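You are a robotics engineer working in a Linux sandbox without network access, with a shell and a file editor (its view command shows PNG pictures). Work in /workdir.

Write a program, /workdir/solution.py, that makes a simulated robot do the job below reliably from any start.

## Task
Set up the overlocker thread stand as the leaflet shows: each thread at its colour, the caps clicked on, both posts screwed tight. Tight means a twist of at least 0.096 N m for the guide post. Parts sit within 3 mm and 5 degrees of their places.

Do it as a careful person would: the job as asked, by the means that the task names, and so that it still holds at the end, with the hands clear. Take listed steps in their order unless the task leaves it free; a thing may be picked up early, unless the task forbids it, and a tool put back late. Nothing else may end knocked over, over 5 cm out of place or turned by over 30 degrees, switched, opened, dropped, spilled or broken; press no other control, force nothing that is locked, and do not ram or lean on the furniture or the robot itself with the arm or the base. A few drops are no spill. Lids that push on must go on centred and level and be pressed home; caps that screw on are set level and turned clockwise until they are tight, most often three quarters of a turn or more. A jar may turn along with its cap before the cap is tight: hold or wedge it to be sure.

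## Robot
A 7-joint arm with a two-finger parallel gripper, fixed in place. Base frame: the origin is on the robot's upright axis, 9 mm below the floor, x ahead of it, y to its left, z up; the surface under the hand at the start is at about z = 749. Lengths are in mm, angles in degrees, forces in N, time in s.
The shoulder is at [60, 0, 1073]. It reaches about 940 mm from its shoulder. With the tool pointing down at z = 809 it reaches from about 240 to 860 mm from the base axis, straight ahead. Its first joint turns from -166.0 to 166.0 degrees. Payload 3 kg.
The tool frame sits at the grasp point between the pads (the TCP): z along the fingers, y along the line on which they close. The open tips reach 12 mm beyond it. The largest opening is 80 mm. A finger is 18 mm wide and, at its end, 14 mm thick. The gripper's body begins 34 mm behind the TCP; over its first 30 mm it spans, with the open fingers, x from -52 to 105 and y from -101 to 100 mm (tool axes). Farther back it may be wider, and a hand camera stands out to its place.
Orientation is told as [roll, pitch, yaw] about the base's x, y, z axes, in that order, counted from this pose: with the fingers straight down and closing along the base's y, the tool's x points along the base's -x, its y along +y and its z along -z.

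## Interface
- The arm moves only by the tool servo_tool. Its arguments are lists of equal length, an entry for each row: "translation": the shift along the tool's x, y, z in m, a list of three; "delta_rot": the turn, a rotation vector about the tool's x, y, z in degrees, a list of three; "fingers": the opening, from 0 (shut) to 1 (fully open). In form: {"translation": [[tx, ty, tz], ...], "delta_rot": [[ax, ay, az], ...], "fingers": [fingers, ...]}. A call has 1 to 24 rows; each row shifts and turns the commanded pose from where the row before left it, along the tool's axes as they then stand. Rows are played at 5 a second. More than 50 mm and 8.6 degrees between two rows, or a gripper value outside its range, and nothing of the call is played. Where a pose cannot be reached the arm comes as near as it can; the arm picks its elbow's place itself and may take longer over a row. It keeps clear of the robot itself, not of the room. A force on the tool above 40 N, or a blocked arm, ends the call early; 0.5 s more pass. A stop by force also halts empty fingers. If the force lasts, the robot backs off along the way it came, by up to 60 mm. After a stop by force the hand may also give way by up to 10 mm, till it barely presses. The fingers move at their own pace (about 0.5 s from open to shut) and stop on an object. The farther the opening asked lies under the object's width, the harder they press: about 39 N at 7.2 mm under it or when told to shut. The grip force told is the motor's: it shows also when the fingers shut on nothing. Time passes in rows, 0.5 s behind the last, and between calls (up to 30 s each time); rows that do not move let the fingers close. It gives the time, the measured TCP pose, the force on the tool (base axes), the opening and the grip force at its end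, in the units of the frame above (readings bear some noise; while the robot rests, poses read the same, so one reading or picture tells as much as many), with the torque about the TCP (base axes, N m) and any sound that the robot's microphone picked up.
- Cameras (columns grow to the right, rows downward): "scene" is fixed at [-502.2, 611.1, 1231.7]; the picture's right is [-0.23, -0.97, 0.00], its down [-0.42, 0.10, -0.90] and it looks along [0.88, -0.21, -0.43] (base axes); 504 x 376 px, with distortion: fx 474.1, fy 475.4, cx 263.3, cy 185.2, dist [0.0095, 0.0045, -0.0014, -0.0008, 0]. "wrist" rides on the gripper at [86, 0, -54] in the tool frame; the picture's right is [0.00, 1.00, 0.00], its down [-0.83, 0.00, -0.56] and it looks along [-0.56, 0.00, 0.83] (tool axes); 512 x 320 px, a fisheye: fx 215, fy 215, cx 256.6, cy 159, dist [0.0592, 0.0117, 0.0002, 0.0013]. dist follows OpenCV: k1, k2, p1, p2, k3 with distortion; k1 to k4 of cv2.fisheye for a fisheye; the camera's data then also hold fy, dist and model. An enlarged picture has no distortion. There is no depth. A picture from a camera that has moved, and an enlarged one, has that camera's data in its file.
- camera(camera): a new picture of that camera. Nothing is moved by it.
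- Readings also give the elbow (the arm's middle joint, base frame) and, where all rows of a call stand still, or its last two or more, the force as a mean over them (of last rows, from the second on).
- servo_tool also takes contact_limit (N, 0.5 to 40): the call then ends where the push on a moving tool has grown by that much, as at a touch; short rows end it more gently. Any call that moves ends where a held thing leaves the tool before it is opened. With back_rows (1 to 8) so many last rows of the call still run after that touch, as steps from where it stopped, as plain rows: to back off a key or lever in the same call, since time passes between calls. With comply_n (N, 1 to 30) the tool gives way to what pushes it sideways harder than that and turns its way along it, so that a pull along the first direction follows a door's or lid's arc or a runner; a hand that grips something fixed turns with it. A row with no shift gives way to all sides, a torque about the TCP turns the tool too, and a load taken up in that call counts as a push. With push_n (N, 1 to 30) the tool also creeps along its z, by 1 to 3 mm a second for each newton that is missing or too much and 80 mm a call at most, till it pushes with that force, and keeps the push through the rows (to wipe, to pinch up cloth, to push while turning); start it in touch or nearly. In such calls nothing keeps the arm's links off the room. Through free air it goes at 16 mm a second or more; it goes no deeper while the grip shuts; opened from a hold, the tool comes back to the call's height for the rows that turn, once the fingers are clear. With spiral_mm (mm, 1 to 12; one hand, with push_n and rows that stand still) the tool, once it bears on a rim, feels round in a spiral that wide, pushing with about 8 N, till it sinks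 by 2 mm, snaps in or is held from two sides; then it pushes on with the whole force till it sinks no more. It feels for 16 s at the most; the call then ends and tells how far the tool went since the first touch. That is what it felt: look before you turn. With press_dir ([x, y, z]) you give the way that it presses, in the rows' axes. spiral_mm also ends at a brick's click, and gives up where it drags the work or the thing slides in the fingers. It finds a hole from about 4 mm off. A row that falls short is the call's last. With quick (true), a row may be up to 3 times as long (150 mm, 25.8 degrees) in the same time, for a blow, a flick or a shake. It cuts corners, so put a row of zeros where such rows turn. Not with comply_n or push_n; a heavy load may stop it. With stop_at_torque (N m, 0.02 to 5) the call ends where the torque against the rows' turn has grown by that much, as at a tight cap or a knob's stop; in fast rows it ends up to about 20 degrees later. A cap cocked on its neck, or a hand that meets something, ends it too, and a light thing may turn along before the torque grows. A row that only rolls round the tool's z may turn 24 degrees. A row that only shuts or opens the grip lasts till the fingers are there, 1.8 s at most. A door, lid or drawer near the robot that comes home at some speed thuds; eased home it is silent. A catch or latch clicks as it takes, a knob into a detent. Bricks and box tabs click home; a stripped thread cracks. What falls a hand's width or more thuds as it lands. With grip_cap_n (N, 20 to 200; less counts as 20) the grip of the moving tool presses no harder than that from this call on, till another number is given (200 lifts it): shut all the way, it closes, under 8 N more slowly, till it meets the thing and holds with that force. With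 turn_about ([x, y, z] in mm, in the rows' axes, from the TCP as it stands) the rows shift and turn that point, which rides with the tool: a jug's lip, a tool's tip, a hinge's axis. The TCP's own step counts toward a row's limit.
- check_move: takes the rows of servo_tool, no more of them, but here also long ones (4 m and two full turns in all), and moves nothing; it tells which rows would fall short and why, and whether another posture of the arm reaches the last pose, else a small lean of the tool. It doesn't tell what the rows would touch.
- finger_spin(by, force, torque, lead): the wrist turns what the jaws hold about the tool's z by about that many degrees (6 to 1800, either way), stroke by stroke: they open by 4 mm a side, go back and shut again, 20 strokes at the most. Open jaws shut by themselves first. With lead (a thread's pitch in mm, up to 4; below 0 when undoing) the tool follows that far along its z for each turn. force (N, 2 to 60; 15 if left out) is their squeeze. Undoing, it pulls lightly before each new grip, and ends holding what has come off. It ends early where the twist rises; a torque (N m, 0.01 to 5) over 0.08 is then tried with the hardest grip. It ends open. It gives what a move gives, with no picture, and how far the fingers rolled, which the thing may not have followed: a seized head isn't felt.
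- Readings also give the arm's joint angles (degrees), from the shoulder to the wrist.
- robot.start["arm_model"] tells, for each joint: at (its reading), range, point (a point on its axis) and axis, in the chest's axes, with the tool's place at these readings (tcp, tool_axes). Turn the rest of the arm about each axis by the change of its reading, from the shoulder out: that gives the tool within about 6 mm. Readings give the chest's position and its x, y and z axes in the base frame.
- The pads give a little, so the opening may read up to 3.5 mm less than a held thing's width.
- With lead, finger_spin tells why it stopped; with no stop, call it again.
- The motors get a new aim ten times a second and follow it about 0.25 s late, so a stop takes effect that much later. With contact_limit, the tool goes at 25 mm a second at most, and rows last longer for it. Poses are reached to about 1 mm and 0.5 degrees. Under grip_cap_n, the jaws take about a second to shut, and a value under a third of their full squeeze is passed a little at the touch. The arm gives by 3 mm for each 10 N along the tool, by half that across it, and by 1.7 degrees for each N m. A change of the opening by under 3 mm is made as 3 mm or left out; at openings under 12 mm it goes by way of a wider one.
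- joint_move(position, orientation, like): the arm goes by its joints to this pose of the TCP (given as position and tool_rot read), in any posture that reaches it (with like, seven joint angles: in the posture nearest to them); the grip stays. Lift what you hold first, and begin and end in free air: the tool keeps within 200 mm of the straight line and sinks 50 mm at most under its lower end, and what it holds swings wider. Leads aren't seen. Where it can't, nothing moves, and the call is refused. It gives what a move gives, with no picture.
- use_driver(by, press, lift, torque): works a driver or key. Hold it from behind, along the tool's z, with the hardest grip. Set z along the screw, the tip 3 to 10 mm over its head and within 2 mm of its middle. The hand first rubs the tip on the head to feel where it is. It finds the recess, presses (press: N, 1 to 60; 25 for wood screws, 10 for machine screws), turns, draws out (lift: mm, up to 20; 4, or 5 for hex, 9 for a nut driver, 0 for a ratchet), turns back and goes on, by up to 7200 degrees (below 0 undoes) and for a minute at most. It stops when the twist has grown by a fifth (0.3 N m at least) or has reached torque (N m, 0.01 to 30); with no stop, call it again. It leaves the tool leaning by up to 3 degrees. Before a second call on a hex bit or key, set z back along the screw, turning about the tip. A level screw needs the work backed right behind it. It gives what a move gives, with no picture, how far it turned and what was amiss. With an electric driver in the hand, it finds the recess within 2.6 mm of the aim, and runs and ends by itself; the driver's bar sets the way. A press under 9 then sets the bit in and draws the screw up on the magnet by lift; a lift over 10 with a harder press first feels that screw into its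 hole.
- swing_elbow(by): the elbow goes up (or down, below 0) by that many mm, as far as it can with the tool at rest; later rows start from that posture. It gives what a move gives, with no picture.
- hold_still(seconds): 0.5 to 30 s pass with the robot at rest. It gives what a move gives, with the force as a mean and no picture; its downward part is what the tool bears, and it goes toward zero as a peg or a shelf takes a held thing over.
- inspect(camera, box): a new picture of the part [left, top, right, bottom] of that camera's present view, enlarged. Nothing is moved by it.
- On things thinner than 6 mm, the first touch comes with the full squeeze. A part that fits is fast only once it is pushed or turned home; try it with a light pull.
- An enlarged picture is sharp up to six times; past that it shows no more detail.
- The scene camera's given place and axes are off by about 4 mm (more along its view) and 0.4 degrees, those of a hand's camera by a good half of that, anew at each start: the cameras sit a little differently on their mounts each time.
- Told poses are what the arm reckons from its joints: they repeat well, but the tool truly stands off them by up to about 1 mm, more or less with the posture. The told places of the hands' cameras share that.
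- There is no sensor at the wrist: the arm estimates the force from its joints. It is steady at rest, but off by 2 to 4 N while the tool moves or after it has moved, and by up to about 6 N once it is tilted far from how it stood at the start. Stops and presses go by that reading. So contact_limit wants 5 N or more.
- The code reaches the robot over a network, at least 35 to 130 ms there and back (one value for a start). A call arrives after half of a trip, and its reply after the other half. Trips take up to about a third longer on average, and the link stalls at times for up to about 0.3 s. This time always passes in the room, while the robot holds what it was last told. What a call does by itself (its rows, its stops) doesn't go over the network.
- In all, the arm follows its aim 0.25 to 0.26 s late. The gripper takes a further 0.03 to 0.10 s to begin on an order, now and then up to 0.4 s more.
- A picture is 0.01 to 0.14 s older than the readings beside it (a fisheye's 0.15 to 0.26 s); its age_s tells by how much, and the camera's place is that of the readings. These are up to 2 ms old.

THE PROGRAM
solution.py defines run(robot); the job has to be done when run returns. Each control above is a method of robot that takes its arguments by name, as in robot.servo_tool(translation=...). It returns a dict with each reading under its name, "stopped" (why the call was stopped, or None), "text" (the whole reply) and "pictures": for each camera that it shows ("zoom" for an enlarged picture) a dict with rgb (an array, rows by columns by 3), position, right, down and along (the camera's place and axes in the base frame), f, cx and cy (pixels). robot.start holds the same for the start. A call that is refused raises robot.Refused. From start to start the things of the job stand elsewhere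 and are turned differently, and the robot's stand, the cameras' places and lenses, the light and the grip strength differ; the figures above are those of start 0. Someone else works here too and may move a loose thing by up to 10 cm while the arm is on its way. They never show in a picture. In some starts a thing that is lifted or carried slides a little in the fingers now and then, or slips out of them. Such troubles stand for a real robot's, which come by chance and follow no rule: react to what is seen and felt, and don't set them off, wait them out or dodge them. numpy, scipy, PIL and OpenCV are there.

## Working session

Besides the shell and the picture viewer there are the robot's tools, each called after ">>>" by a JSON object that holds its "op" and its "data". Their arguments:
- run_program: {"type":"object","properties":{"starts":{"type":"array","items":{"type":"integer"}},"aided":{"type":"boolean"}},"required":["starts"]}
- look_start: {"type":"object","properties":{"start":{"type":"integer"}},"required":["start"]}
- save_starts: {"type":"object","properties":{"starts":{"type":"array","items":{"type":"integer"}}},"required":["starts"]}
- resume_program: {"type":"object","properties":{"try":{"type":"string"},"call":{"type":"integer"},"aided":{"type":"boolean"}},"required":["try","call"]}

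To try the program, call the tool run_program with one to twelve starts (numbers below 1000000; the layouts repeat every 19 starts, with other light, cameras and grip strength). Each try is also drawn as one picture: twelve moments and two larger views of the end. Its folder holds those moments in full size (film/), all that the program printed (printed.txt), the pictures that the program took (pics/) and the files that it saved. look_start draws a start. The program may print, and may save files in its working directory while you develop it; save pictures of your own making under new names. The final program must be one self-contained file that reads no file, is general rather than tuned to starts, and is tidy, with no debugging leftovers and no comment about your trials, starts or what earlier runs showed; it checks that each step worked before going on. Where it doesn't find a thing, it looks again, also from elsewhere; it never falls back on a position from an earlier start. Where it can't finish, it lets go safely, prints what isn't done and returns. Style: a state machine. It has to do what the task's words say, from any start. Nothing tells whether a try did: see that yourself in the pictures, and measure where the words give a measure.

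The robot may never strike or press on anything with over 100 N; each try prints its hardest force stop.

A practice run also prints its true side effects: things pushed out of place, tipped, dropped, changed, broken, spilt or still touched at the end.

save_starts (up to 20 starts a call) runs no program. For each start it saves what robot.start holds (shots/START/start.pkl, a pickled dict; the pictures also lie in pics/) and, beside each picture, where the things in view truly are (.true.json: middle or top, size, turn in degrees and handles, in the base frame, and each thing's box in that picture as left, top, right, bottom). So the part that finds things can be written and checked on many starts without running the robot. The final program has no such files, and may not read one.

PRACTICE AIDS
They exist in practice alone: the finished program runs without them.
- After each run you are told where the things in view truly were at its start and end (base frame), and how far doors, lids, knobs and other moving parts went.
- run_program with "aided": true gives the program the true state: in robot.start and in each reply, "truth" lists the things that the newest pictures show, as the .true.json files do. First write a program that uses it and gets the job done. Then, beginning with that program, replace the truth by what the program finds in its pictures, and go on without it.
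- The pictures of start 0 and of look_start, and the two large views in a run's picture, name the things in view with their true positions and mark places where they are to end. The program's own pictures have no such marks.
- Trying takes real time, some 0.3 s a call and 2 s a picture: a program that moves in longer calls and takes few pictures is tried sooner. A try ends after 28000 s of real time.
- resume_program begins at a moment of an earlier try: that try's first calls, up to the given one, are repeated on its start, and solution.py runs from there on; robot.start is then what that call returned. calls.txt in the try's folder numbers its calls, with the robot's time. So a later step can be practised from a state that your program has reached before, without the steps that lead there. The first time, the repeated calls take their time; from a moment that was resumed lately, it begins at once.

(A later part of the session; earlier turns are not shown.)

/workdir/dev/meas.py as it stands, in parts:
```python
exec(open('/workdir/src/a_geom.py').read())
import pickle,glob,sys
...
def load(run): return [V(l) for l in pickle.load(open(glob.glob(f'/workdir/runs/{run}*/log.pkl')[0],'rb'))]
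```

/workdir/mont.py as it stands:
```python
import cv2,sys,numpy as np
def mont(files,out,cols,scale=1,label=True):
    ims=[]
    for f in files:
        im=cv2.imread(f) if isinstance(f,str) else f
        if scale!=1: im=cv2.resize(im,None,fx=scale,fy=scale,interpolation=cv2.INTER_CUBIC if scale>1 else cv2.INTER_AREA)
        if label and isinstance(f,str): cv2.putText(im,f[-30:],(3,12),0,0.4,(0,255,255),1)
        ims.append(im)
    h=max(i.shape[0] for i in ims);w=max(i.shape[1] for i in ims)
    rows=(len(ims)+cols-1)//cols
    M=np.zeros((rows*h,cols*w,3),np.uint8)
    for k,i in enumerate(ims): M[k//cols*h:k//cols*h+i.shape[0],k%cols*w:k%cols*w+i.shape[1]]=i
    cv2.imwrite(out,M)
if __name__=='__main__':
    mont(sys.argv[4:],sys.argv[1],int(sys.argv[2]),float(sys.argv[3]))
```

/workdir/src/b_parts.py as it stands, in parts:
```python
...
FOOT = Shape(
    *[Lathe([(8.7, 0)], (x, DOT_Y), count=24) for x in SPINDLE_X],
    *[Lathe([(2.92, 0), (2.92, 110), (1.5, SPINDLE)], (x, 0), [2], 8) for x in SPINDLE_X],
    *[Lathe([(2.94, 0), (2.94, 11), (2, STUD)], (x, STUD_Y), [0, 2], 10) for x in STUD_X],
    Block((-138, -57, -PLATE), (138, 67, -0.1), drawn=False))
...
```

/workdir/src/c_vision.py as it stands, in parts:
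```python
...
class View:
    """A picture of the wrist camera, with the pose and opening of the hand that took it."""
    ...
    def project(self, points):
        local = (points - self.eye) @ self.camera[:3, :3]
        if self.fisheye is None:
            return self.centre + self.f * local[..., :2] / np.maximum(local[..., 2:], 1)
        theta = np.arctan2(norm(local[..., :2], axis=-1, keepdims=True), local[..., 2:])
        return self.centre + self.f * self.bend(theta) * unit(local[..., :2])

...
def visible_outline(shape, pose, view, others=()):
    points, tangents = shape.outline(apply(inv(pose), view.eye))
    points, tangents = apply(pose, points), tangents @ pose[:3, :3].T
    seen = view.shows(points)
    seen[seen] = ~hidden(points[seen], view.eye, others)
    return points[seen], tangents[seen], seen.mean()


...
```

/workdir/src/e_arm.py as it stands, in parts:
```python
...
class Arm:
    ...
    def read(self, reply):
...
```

>>> {"op": "run_program", "data": {"starts": [9,0,1,3,5,8,10,11,13,15]}}

```text
start 9: the program ran to its end; ended at 54 s after 38 calls; force stops 0; side effects: none; picture: runs/006_start9/film.png
truly, at the start (base frame, mm): thread stand foot middle [714.0, 258.0, 814.0], turned 123.0 degrees; grey centring cone middle [727.0, -22.0, 773.0], turned -31.0 degrees; overlocker cone middle [644.0, 644.0, 802.0], turned -76.0 degrees; grey centring cone middle [793.0, 46.0, 773.0], turned 71.0 degrees; overlocker cone middle [593.0, 464.0, 802.0], turned 138.0 degrees; grey centring cone middle [679.0, 45.0, 773.0], turned -107.0 degrees; overlocker cone middle [679.0, 478.0, 802.0], turned -80.0 degrees; grey centring cone middle [765.0, -160.0, 773.0], turned -22.0 degrees; overlocker cone middle [570.0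, 612.0, 802.0], turned -80.0 degrees; thread guide bar middle [626.0, -78.0, 768.0], turned -82.0 degrees; white spindle cap middle [463.0, 576.0, 764.0], turned -43.0 degrees; white spindle cap middle [576.0, 543.0, 764.0], turned 150.0 degrees; white spindle cap middle [478.0, 511.0, 764.0], turned -124.0 degrees; white spindle cap middle [504.0, 415.0, 764.0], turned -87.0 degrees; guide post middle [805.0, -3.0, 851.0], turned -82.0 degrees; guide post middle [819.0, -102.0, 851.0], turned -82.0 degrees
truly, at the end (base frame, mm): thread stand foot middle [714.0, 258.0, 814.0], turned 123.0 degrees; grey centring cone middle [727.0, -22.0, 773.0], turned -31.0 degrees; overlocker cone middle [644.0, 644.0, 802.0], turned -76.0 degrees; grey centring cone middle [793.0, 46.0, 773.0], turned 71.0 degrees; overlocker cone middle [593.0, 464.0, 802.0], turned 138.0 degrees; grey centring cone middle [679.0, 45.0, 773.0], turned -107.0 degrees; overlocker cone middle [679.0, 478.0, 802.0], turned -80.0 degrees; grey centring cone middle [765.0, -160.0, 773.0], turned -22.0 degrees; overlocker cone middle [570.0, 612.0, 802.0], turned -80.0 degrees; thread guide bar middle [626.0, -78.0, 768.0], turned -82.0 degrees; white spindle cap middle [463.0, 576.0, 764.0], turned -43.0 degrees; white spindle cap middle [576.0, 543.0, 764.0], turned 150.0 degrees; white spindle cap middle [478.0, 511.0, 764.0], turned -124.0 degrees; white spindle cap middle [504.0, 415.0, 764.0], turned -87.0 degrees; guide post middle [805.0, -3.0, 851.0], turned -82.0 degrees; guide post middle [819.0, -102.0, 851.0], turned -82.0 degrees
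  0 4 [716. 257. 769.] 0.79
0.87 0.9 skip
0.96 skip
0.95 CAL [ 1.08 -0.86  2.54] [-0.07  0.18  0.28] [713.5 257.2 814.5] [  0.    0.  122.6] 0.105

start 0: the program ran to its end; ended at 58 s after 42 calls; force stops 0; side effects: none; picture: runs/006_start0/film.png
truly, at the start (base frame, mm): thread stand foot middle [347.0, 439.0, 814.0], turned 59.0 degrees; grey centring cone middle [590.0, 183.0, 773.0], turned -163.0 degrees; overlocker cone middle [147.0, 758.0, 802.0], turned -178.0 degrees; grey centring cone middle [604.0, 339.0, 770.0], turned -129.0 degrees; overlocker cone middle [230.0, 703.0, 802.0], turned 110.0 degrees; grey centring cone middle [694.0, 81.0, 773.0], turned -68.0 degrees; overlocker cone middle [271.0, 623.0, 802.0], turned -41.0 degrees; grey centring cone middle [536.0, 305.0, 767.0], turned 41.0 degrees; overlocker cone middle [136.0, 611.0, 802.0], turned 135.0 degrees; thread guide bar middle [565.0, 107.0, 768.0], turned -43.0 degrees; white spindle cap middle [25.0, 614.0, 764.0], turned 125.0 degrees; white spindle cap middle [72.0, 540.0, 764.0], turned 34.0 degrees; white spindle cap middle [110.0, 499.0, 764.0], turned -176.0 degrees; white spindle cap middle [215.0, 546.0, 764.0], turned -12.0 degrees; guide post middle [658.0, 277.0, 851.0], turned -43.0 degrees; guide post middle [731.0, 208.0, 851.0], turned -43.0 degrees
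truly, at the end (base frame, mm): thread stand foot middle [347.0, 439.0, 814.0], turned 59.0 degrees; grey centring cone middle [590.0, 183.0, 773.0], turned -163.0 degrees; overlocker cone middle [147.0, 758.0, 802.0], turned -178.0 degrees; grey centring cone middle [604.0, 339.0, 770.0], turned -129.0 degrees; overlocker cone middle [230.0, 703.0, 802.0], turned 110.0 degrees; grey centring cone middle [694.0, 81.0, 773.0], turned -68.0 degrees; overlocker cone middle [271.0, 623.0, 802.0], turned -41.0 degrees; grey centring cone middle [536.0, 305.0, 767.0], turned 41.0 degrees; overlocker cone middle [136.0, 611.0, 802.0], turned 135.0 degrees; thread guide bar middle [565.0, 107.0, 768.0], turned -43.0 degrees; white spindle cap middle [25.0, 614.0, 764.0], turned 125.0 degrees; white spindle cap middle [72.0, 540.0, 764.0], turned 34.0 degrees; white spindle cap middle [110.0, 499.0, 764.0], turned -176.0 degrees; white spindle cap middle [215.0, 546.0, 764.0], turned -12.0 degrees; guide post middle [658.0, 277.0, 851.0], turned -43.0 degrees; guide post middle [731.0, 208.0, 851.0], turned -43.0 degrees
  0 4 [351. 434. 769.] 0.9
0.87 0.85 0.9 0.96 0.91 0.89 CAL [1.59 1.33 2.73] [ 0.05 -0.02  0.18] [347.  439.4 814.1] [-0.01 -0.03 59.08] 0.098

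start 1: the program ran to its end; ended at 60 s after 42 calls; force stops 0; side effects: none; picture: runs/006_start1/film.png
truly, at the start (base frame, mm): thread stand foot middle [346.0, 393.0, 796.0], turned 92.0 degrees; grey centring cone middle [582.0, 199.0, 755.0], turned -49.0 degrees; overlocker cone middle [150.0, 689.0, 785.0], turned -40.0 degrees; grey centring cone middle [682.0, 306.0, 755.0], turned -156.0 degrees; overlocker cone middle [134.0, 592.0, 785.0], turned -40.0 degrees; grey centring cone middle [663.0, 165.0, 755.0], turned -21.0 degrees; overlocker cone middle [225.0, 574.0, 785.0], turned -154.0 degrees; grey centring cone middle [719.0, 221.0, 755.0], turned -133.0 degrees; overlocker cone middle [-11.0, 731.0, 755.0], turned 28.0 degrees; thread guide bar middle [533.0, 149.0, 751.0], turned -42.0 degrees; white spindle cap middle [-47.0, 540.0, 741.0], turned -117.0 degrees; white spindle cap middle [54.0, 584.0, 747.0], turned 133.0 degrees; white spindle cap middle [123.0, 499.0, 747.0], turned -1.0 degrees; white spindle cap middle [100.0, 421.0, 741.0], turned -77.0 degrees; guide post middle [622.0, 322.0, 833.0], turned -42.0 degrees; guide post middle [696.0, 255.0, 833.0], turned -42.0 degrees
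truly, at the end (base frame, mm): thread stand foot middle [346.0, 393.0, 796.0], turned 92.0 degrees; grey centring cone middle [582.0, 199.0, 755.0], turned -49.0 degrees; overlocker cone middle [150.0, 689.0, 785.0], turned -40.0 degrees; grey centring cone middle [682.0, 306.0, 755.0], turned -156.0 degrees; overlocker cone middle [134.0, 592.0, 785.0], turned -40.0 degrees; grey centring cone middle [663.0, 165.0, 755.0], turned -21.0 degrees; overlocker cone middle [225.0, 574.0, 785.0], turned -154.0 degrees; grey centring cone middle [719.0, 221.0, 755.0], turned -133.0 degrees; overlocker cone middle [-11.0, 731.0, 755.0], turned 28.0 degrees; thread guide bar middle [533.0, 149.0, 751.0], turned -42.0 degrees; white spindle cap middle [-47.0, 540.0, 741.0], turned -117.0 degrees; white spindle cap middle [54.0, 584.0, 747.0], turned 133.0 degrees; white spindle cap middle [123.0, 499.0, 747.0], turned -1.0 degrees; white spindle cap middle [100.0, 421.0, 741.0], turned -77.0 degrees; guide post middle [622.0, 322.0, 833.0], turned -42.0 degrees; guide post middle [696.0, 255.0, 833.0], turned -42.0 degrees
  0 4 [351. 394. 749.] 0.9
0.88 0.89 0.92 0.94 0.88 0.9 CAL [-2.16 -2.05 -1.82] [-0.39  0.09  0.12] [346.3 393.4 796.7] [ 0.02 -0.06 92.14] 0.102

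start 3: the program ran to its end; ended at 59 s after 42 calls; force stops 0; side effects: none; picture: runs/006_start3/film.png
truly, at the start (base frame, mm): thread stand foot middle [479.0, 330.0, 802.0], turned 53.0 degrees; grey centring cone middle [631.0, 255.0, 761.0], turned 115.0 degrees; overlocker cone middle [211.0, 783.0, 762.0], turned 32.0 degrees; grey centring cone middle [661.0, 181.0, 761.0], turned -108.0 degrees; overlocker cone middle [313.0, 529.0, 791.0], turned 28.0 degrees; grey centring cone middle [812.0, 105.0, 758.0], turned 20.0 degrees; overlocker cone middle [359.0, 643.0, 791.0], turned 33.0 degrees; grey centring cone middle [740.0, 224.0, 761.0], turned 88.0 degrees; overlocker cone middle [145.0, 716.0, 761.0], turned 48.0 degrees; thread guide bar middle [597.0, 67.0, 757.0], turned -42.0 degrees; white spindle cap middle [69.0, 590.0, 747.0], turned 26.0 degrees; white spindle cap middle [251.0, 605.0, 753.0], turned -96.0 degrees; white spindle cap middle [273.0, 448.0, 753.0], turned -65.0 degrees; white spindle cap middle [334.0, 459.0, 752.0], turned 121.0 degrees; guide post middle [684.0, 240.0, 839.0], turned -42.0 degrees; guide post middle [759.0, 174.0, 839.0], turned -42.0 degrees
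truly, at the end (base frame, mm): thread stand foot middle [479.0, 330.0, 802.0], turned 53.0 degrees; grey centring cone middle [631.0, 255.0, 761.0], turned 115.0 degrees; overlocker cone middle [211.0, 783.0, 762.0], turned 32.0 degrees; grey centring cone middle [661.0, 181.0, 761.0], turned -108.0 degrees; overlocker cone middle [313.0, 529.0, 791.0], turned 28.0 degrees; grey centring cone middle [812.0, 105.0, 758.0], turned 20.0 degrees; overlocker cone middle [359.0, 643.0, 791.0], turned 33.0 degrees; grey centring cone middle [740.0, 224.0, 761.0], turned 88.0 degrees; overlocker cone middle [145.0, 716.0, 761.0], turned 48.0 degrees; thread guide bar middle [597.0, 67.0, 757.0], turned -42.0 degrees; white spindle cap middle [69.0, 590.0, 747.0], turned 26.0 degrees; white spindle cap middle [251.0, 605.0, 753.0], turned -96.0 degrees; white spindle cap middle [273.0, 448.0, 753.0], turned -65.0 degrees; white spindle cap middle [334.0, 459.0, 752.0], turned 121.0 degrees; guide post middle [684.0, 240.0, 839.0], turned -42.0 degrees; guide post middle [759.0, 174.0, 839.0], turned -42.0 degrees
  0 4 [485. 331. 756.] 0.89
0.89 0.92 0.91 0.96 0.91 0.92 CAL [-1.17 -1.76 -0.81] [ 0.16 -0.05  0.18] [479.3 330.5 802.5] [-0.02 -0.01 53.05] 0.079

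start 5: the program ran to its end; ended at 57 s after 42 calls; force stops 0; side effects: none; picture: runs/006_start5/film.png
truly, at the start (base frame, mm): thread stand foot middle [480.0, 293.0, 808.0], turned 9.0 degrees; grey centring cone middle [722.0, 117.0, 767.0], turned 169.0 degrees; overlocker cone middle [356.0, 425.0, 797.0], turned -118.0 degrees; grey centring cone middle [726.0, -23.0, 767.0], turned 168.0 degrees; overlocker cone middle [333.0, 501.0, 797.0], turned -59.0 degrees; grey centring cone middle [642.0, 198.0, 767.0], turned 28.0 degrees; overlocker cone middle [128.0, 623.0, 767.0], turned 38.0 degrees; grey centring cone middle [774.0, 11.0, 767.0], turned -175.0 degrees; overlocker cone middle [280.0, 709.0, 768.0], turned 26.0 degrees; thread guide bar middle [541.0, 6.0, 763.0], turned -60.0 degrees; white spindle cap middle [255.0, 552.0, 759.0], turned -155.0 degrees; white spindle cap middle [208.0, 497.0, 759.0], turned -149.0 degrees; white spindle cap middle [249.0, 431.0, 759.0], turned -162.0 degrees; white spindle cap middle [293.0, 402.0, 759.0], turned -59.0 degrees; guide post middle [679.0, 142.0, 845.0], turned -60.0 degrees; guide post middle [728.0, 55.0, 845.0], turned -60.0 degrees
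truly, at the end (base frame, mm): thread stand foot middle [480.0, 293.0, 808.0], turned 9.0 degrees; grey centring cone middle [722.0, 117.0, 767.0], turned 169.0 degrees; overlocker cone middle [356.0, 425.0, 797.0], turned -118.0 degrees; grey centring cone middle [726.0, -23.0, 767.0], turned 168.0 degrees; overlocker cone middle [333.0, 501.0, 797.0], turned -59.0 degrees; grey centring cone middle [642.0, 198.0, 767.0], turned 28.0 degrees; overlocker cone middle [128.0, 623.0, 767.0], turned 38.0 degrees; grey centring cone middle [774.0, 11.0, 767.0], turned -175.0 degrees; overlocker cone middle [280.0, 709.0, 768.0], turned 26.0 degrees; thread guide bar middle [541.0, 6.0, 763.0], turned -60.0 degrees; white spindle cap middle [255.0, 552.0, 759.0], turned -155.0 degrees; white spindle cap middle [208.0, 497.0, 759.0], turned -149.0 degrees; white spindle cap middle [249.0, 431.0, 759.0], turned -162.0 degrees; white spindle cap middle [293.0, 402.0, 759.0], turned -59.0 degrees; guide post middle [679.0, 142.0, 845.0], turned -60.0 degrees; guide post middle [728.0, 55.0, 845.0], turned -60.0 degrees
  0 4 [479. 290. 764.] 0.94
0.9 0.91 0.95 0.96 0.88 0.93 CAL [-2.98 -0.86  2.39] [ 0.03 -0.03  0.21] [480.2 292.7 809. ] [ 0.02 -0.02  9.23] 0.06

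start 8: the program ran to its end; ended at 60 s after 42 calls; force stops 0; side effects: none; picture: runs/006_start8/film.png
truly, at the start (base frame, mm): thread stand foot middle [510.0, 401.0, 799.0], turned 37.0 degrees; grey centring cone middle [749.0, 241.0, 758.0], turned -77.0 degrees; overlocker cone middle [397.0, 812.0, 787.0], turned 68.0 degrees; grey centring cone middle [699.0, 330.0, 758.0], turned 46.0 degrees; overlocker cone middle [381.0, 642.0, 787.0], turned -155.0 degrees; grey centring cone middle [813.0, 163.0, 758.0], turned -92.0 degrees; overlocker cone middle [548.0, 602.0, 757.0], turned -139.0 degrees; grey centring cone middle [634.0, 309.0, 756.0], turned 27.0 degrees; overlocker cone middle [290.0, 709.0, 787.0], turned 121.0 degrees; thread guide bar middle [630.0, 133.0, 753.0], turned -48.0 degrees; white spindle cap middle [215.0, 757.0, 748.0], turned 142.0 degrees; white spindle cap middle [167.0, 646.0, 743.0], turned 34.0 degrees; white spindle cap middle [286.0, 619.0, 749.0], turned -54.0 degrees; white spindle cap middle [349.0, 540.0, 747.0], turned -25.0 degrees; guide post middle [735.0, 296.0, 836.0], turned -48.0 degrees; guide post middle [803.0, 222.0, 836.0], turned -48.0 degrees
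truly, at the end (base frame, mm): thread stand foot middle [510.0, 401.0, 799.0], turned 37.0 degrees; grey centring cone middle [749.0, 241.0, 758.0], turned -77.0 degrees; overlocker cone middle [397.0, 812.0, 787.0], turned 68.0 degrees; grey centring cone middle [699.0, 330.0, 758.0], turned 46.0 degrees; overlocker cone middle [381.0, 642.0, 787.0], turned -155.0 degrees; grey centring cone middle [813.0, 163.0, 758.0], turned -92.0 degrees; overlocker cone middle [548.0, 602.0, 757.0], turned -139.0 degrees; grey centring cone middle [634.0, 309.0, 756.0], turned 27.0 degrees; overlocker cone middle [290.0, 709.0, 787.0], turned 121.0 degrees; thread guide bar middle [630.0, 133.0, 753.0], turned -48.0 degrees; white spindle cap middle [215.0, 757.0, 748.0], turned 142.0 degrees; white spindle cap middle [167.0, 646.0, 743.0], turned 34.0 degrees; white spindle cap middle [286.0, 619.0, 749.0], turned -54.0 degrees; white spindle cap middle [349.0, 540.0, 747.0], turned -25.0 degrees; guide post middle [735.0, 296.0, 836.0], turned -48.0 degrees; guide post middle [803.0, 222.0, 836.0], turned -48.0 degrees
  0 4 [514. 396. 750.] 0.88
0.88 0.89 0.96 0.95 0.93 0.91 CAL [-0.77 -1.86 -2.17] [-0.31  0.3  -0.28] [509.9 400.4 798.6] [-0.06  0.07 37.52] 0.071

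start 10: the program ran to its end; ended at 58 s after 42 calls; force stops 0; side effects: none; picture: runs/006_start10/film.png
truly, at the start (base frame, mm): thread stand foot middle [527.0, 288.0, 802.0], turned 28.0 degrees; grey centring cone middle [721.0, 104.0, 761.0], turned -67.0 degrees; overlocker cone middle [574.0, 568.0, 790.0], turned -79.0 degrees; grey centring cone middle [607.0, -72.0, 761.0], turned 74.0 degrees; overlocker cone middle [540.0, 720.0, 760.0], turned 22.0 degrees; grey centring cone middle [698.0, -109.0, 761.0], turned -7.0 degrees; overlocker cone middle [594.0, 470.0, 790.0], turned -79.0 degrees; grey centring cone middle [665.0, 90.0, 761.0], turned 22.0 degrees; overlocker cone middle [480.0, 724.0, 760.0], turned -173.0 degrees; thread guide bar middle [523.0, -47.0, 756.0], turned -81.0 degrees; white spindle cap middle [367.0, 586.0, 752.0], turned 110.0 degrees; white spindle cap middle [395.0, 526.0, 752.0], turned -100.0 degrees; white spindle cap middle [435.0, 486.0, 752.0], turned -87.0 degrees; white spindle cap middle [499.0, 458.0, 752.0], turned -137.0 degrees; guide post middle [699.0, 33.0, 839.0], turned -81.0 degrees; guide post middle [716.0, -66.0, 839.0], turned -81.0 degrees
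truly, at the end (base frame, mm): thread stand foot middle [527.0, 288.0, 802.0], turned 28.0 degrees; grey centring cone middle [721.0, 104.0, 761.0], turned -67.0 degrees; overlocker cone middle [574.0, 568.0, 790.0], turned -79.0 degrees; grey centring cone middle [607.0, -72.0, 761.0], turned 74.0 degrees; overlocker cone middle [540.0, 720.0, 760.0], turned 22.0 degrees; grey centring cone middle [698.0, -109.0, 761.0], turned -7.0 degrees; overlocker cone middle [594.0, 470.0, 790.0], turned -79.0 degrees; grey centring cone middle [665.0, 90.0, 761.0], turned 22.0 degrees; overlocker cone middle [480.0, 724.0, 760.0], turned -173.0 degrees; thread guide bar middle [523.0, -47.0, 756.0], turned -81.0 degrees; white spindle cap middle [367.0, 586.0, 752.0], turned 110.0 degrees; white spindle cap middle [395.0, 526.0, 752.0], turned -100.0 degrees; white spindle cap middle [435.0, 486.0, 752.0], turned -87.0 degrees; white spindle cap middle [499.0, 458.0, 752.0], turned -137.0 degrees; guide post middle [699.0, 33.0, 839.0], turned -81.0 degrees; guide post middle [716.0, -66.0, 839.0], turned -81.0 degrees
  0 4 [531. 285. 754.] 0.92
0.91 0.9 0.92 0.94 0.92 0.91 CAL [-0.74 -1.94 -1.51] [ 0.18  0.09 -0.05] [525.6 288.  801. ] [-0.13  0.09 28.61] 0.11

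start 11: the program ran to its end; ended at 60 s after 42 calls; force stops 0; side effects: none; picture: runs/006_start11/film.png
truly, at the start (base frame, mm): thread stand foot middle [328.0, 488.0, 808.0], turned 72.0 degrees; grey centring cone middle [467.0, 394.0, 765.0], turned 132.0 degrees; overlocker cone middle [90.0, 570.0, 796.0], turned -128.0 degrees; grey centring cone middle [512.0, 442.0, 764.0], turned -159.0 degrees; overlocker cone middle [191.0, 593.0, 796.0], turned 143.0 degrees; grey centring cone middle [537.0, 292.0, 767.0], turned -73.0 degrees; overlocker cone middle [254.0, 669.0, 796.0], turned 34.0 degrees; grey centring cone middle [633.0, 194.0, 764.0], turned 132.0 degrees; overlocker cone middle [50.0, 758.0, 796.0], turned 119.0 degrees; thread guide bar middle [465.0, 218.0, 762.0], turned -47.0 degrees; white spindle cap middle [-17.0, 712.0, 756.0], turned 117.0 degrees; white spindle cap middle [26.0, 607.0, 758.0], turned -39.0 degrees; white spindle cap middle [4.0, 540.0, 752.0], turned 120.0 degrees; white spindle cap middle [150.0, 647.0, 758.0], turned -136.0 degrees; guide post middle [568.0, 382.0, 845.0], turned -47.0 degrees; guide post middle [637.0, 309.0, 845.0], turned -47.0 degrees
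truly, at the end (base frame, mm): thread stand foot middle [328.0, 488.0, 808.0], turned 72.0 degrees; grey centring cone middle [467.0, 394.0, 765.0], turned 132.0 degrees; overlocker cone middle [90.0, 570.0, 796.0], turned -128.0 degrees; grey centring cone middle [512.0, 442.0, 764.0], turned -159.0 degrees; overlocker cone middle [191.0, 593.0, 796.0], turned 143.0 degrees; grey centring cone middle [537.0, 292.0, 767.0], turned -73.0 degrees; overlocker cone middle [254.0, 669.0, 796.0], turned 34.0 degrees; grey centring cone middle [633.0, 194.0, 764.0], turned 132.0 degrees; overlocker cone middle [50.0, 758.0, 796.0], turned 119.0 degrees; thread guide bar middle [465.0, 218.0, 762.0], turned -47.0 degrees; white spindle cap middle [-17.0, 712.0, 756.0], turned 117.0 degrees; white spindle cap middle [26.0, 607.0, 758.0], turned -39.0 degrees; white spindle cap middle [4.0, 540.0, 752.0], turned 120.0 degrees; white spindle cap middle [150.0, 647.0, 758.0], turned -136.0 degrees; guide post middle [568.0, 382.0, 845.0], turned -47.0 degrees; guide post middle [637.0, 309.0, 845.0], turned -47.0 degrees
  0 4 [335. 484. 759.] 0.94
0.92 0.91 0.93 0.95 0.91 0.94 CAL [ 2.23  1.61 -0.55] [-0.1   0.16  0.08] [328.2 488.8 807.9] [ 0.02 -0.02 71.6 ] 0.097

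start 13: the program ran to its end; ended at 61 s after 42 calls; force stops 0; side effects: none; picture: runs/006_start13/film.png
truly, at the start (base frame, mm): thread stand foot middle [308.0, 515.0, 808.0], turned 78.0 degrees; grey centring cone middle [466.0, 384.0, 767.0], turned -45.0 degrees; overlocker cone middle [-5.0, 837.0, 796.0], turned 167.0 degrees; grey centring cone middle [610.0, 361.0, 767.0], turned -41.0 degrees; overlocker cone middle [72.0, 672.0, 796.0], turned 177.0 degrees; grey centring cone middle [547.0, 421.0, 767.0], turned -94.0 degrees; overlocker cone middle [72.0, 783.0, 796.0], turned -147.0 degrees; grey centring cone middle [692.0, 407.0, 763.0], turned -106.0 degrees; overlocker cone middle [-53.0, 730.0, 796.0], turned -27.0 degrees; thread guide bar middle [465.0, 301.0, 762.0], turned -32.0 degrees; white spindle cap middle [-96.0, 675.0, 758.0], turned -23.0 degrees; white spindle cap middle [-47.0, 632.0, 758.0], turned -27.0 degrees; white spindle cap middle [4.0, 695.0, 758.0], turned -128.0 degrees; white spindle cap middle [130.0, 630.0, 756.0], turned 54.0 degrees; guide post middle [522.0, 486.0, 845.0], turned -32.0 degrees; guide post middle [607.0, 433.0, 845.0], turned -32.0 degrees
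truly, at the end (base frame, mm): thread stand foot middle [308.0, 515.0, 808.0], turned 78.0 degrees; grey centring cone middle [466.0, 384.0, 767.0], turned -45.0 degrees; overlocker cone middle [-5.0, 837.0, 796.0], turned 167.0 degrees; grey centring cone middle [610.0, 361.0, 767.0], turned -41.0 degrees; overlocker cone middle [72.0, 672.0, 796.0], turned 177.0 degrees; grey centring cone middle [547.0, 421.0, 767.0], turned -94.0 degrees; overlocker cone middle [72.0, 783.0, 796.0], turned -147.0 degrees; grey centring cone middle [692.0, 407.0, 763.0], turned -106.0 degrees; overlocker cone middle [-53.0, 730.0, 796.0], turned -27.0 degrees; thread guide bar middle [465.0, 301.0, 762.0], turned -32.0 degrees; white spindle cap middle [-96.0, 675.0, 758.0], turned -23.0 degrees; white spindle cap middle [-47.0, 632.0, 758.0], turned -27.0 degrees; white spindle cap middle [4.0, 695.0, 758.0], turned -128.0 degrees; white spindle cap middle [130.0, 630.0, 756.0], turned 54.0 degrees; guide post middle [522.0, 486.0, 845.0], turned -32.0 degrees; guide post middle [607.0, 433.0, 845.0], turned -32.0 degrees
  0 4 [314. 515. 761.] 0.92
0.91 0.92 0.95 0.94 0.92 0.94 CAL [ 0.29 -1.12 -0.78] [0.06 0.13 0.04] [307.6 515.3 807.7] [-0.05  0.04 78.07] 0.077

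start 15: the program ran to its end; ended at 58 s after 40 calls; force stops 0; side effects: none; picture: runs/006_start15/film.png
truly, at the start (base frame, mm): thread stand foot middle [487.0, 503.0, 806.0], turned -53.0 degrees; grey centring cone middle [841.0, 259.0, 764.0], turned -13.0 degrees; overlocker cone middle [291.0, 566.0, 795.0], turned 48.0 degrees; grey centring cone middle [635.0, 366.0, 765.0], turned -151.0 degrees; overlocker cone middle [241.0, 623.0, 795.0], turned -39.0 degrees; grey centring cone middle [739.0, 282.0, 765.0], turned 109.0 degrees; overlocker cone middle [333.0, 658.0, 795.0], turned -39.0 degrees; grey centring cone middle [799.0, 193.0, 762.0], turned -36.0 degrees; overlocker cone middle [48.0, 729.0, 766.0], turned -131.0 degrees; thread guide bar middle [622.0, 191.0, 761.0], turned -39.0 degrees; white spindle cap middle [96.0, 678.0, 756.0], turned 136.0 degrees; white spindle cap middle [199.0, 673.0, 757.0], turned -15.0 degrees; white spindle cap middle [184.0, 521.0, 757.0], turned 178.0 degrees; white spindle cap middle [238.0, 516.0, 757.0], turned -39.0 degrees; guide post middle [701.0, 368.0, 843.0], turned -39.0 degrees; guide post middle [779.0, 306.0, 843.0], turned -39.0 degrees
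truly, at the end (base frame, mm): thread stand foot middle [487.0, 503.0, 806.0], turned -53.0 degrees; grey centring cone middle [841.0, 259.0, 764.0], turned -13.0 degrees; overlocker cone middle [291.0, 566.0, 795.0], turned 48.0 degrees; grey centring cone middle [635.0, 366.0, 765.0], turned -151.0 degrees; overlocker cone middle [241.0, 623.0, 795.0], turned -39.0 degrees; grey centring cone middle [739.0, 282.0, 765.0], turned 109.0 degrees; overlocker cone middle [333.0, 658.0, 795.0], turned -39.0 degrees; grey centring cone middle [799.0, 193.0, 762.0], turned -36.0 degrees; overlocker cone middle [48.0, 729.0, 766.0], turned -131.0 degrees; thread guide bar middle [622.0, 191.0, 761.0], turned -39.0 degrees; white spindle cap middle [96.0, 678.0, 756.0], turned 136.0 degrees; white spindle cap middle [199.0, 673.0, 757.0], turned -15.0 degrees; white spindle cap middle [184.0, 521.0, 757.0], turned 178.0 degrees; white spindle cap middle [238.0, 516.0, 757.0], turned -39.0 degrees; guide post middle [701.0, 368.0, 843.0], turned -39.0 degrees; guide post middle [779.0, 306.0, 843.0], turned -39.0 degrees
  0 4 [482. 498. 759.] 0.89
0.94 0.94 0.98 0.97 skip
0.97 CAL [-0.6   0.44 -0.43] [-0.22  0.11 -0.05] [486.7 502.3 807.1] [ -0.01  -0.03 -53.09] 0.103
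```

```bash
cd /workdir; cat > dev/lib.py <<'E'
import glob,pickle,json,sys,time
for f in sorted(glob.glob('/workdir/src/[a-z]_*.py')): exec(compile(open(f).read(),f,'exec'))
sys.path.insert(0,'/workdir')
from mont import mont
np.set_printoptions(precision=2,suppress=True,linewidth=170)
def mk(d):
    v=View.__new__(View);v.__dict__=dict(d);v.cache={};return v
def survey(s):
    d=pickle.load(open(glob.glob(f'/workdir/runs/00[56]_start{s}/survey.pkl')[0],'rb'))
    d['survey']=[mk(v) for v in d['survey']];d['cal']=[(mk(v),p) for v,p in d['cal']]
    d['truth']=json.load(open(f'/workdir/shots/{s}/pics/000_scene.true.json'))['things'];d['start']=pickle.load(open(f'/workdir/shots/{s}/start.pkl','rb'))
    return d
def draw(v,items,text='',others=()):
    im=v.rgb[:,:,::-1].copy()
    for sh,pose in items:
        for u in v.project(visible_outline(sh,pose,v,others)[0]): cv2.circle(im,tuple((u*8).astype(int)),7,(0,255,0),-1,cv2.LINE_AA,3)
    cv2.putText(im,text,(3,14),0,0.5,(255,0,255),1);return im
SS=[0,1,3,5,6,8,9,10,11,13,15]
E
python3 - <<'E'
exec(open('/workdir/dev/lib.py').read())
d=survey(6);e=survey(8)
mont([draw(v,[(FOOT,d['foot'])]) for v in d['survey']]+[draw(e['survey'][i],[]) for i in (3,8)],'pics/m1.png',5,.75)
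E
```

```text
(no output)
```

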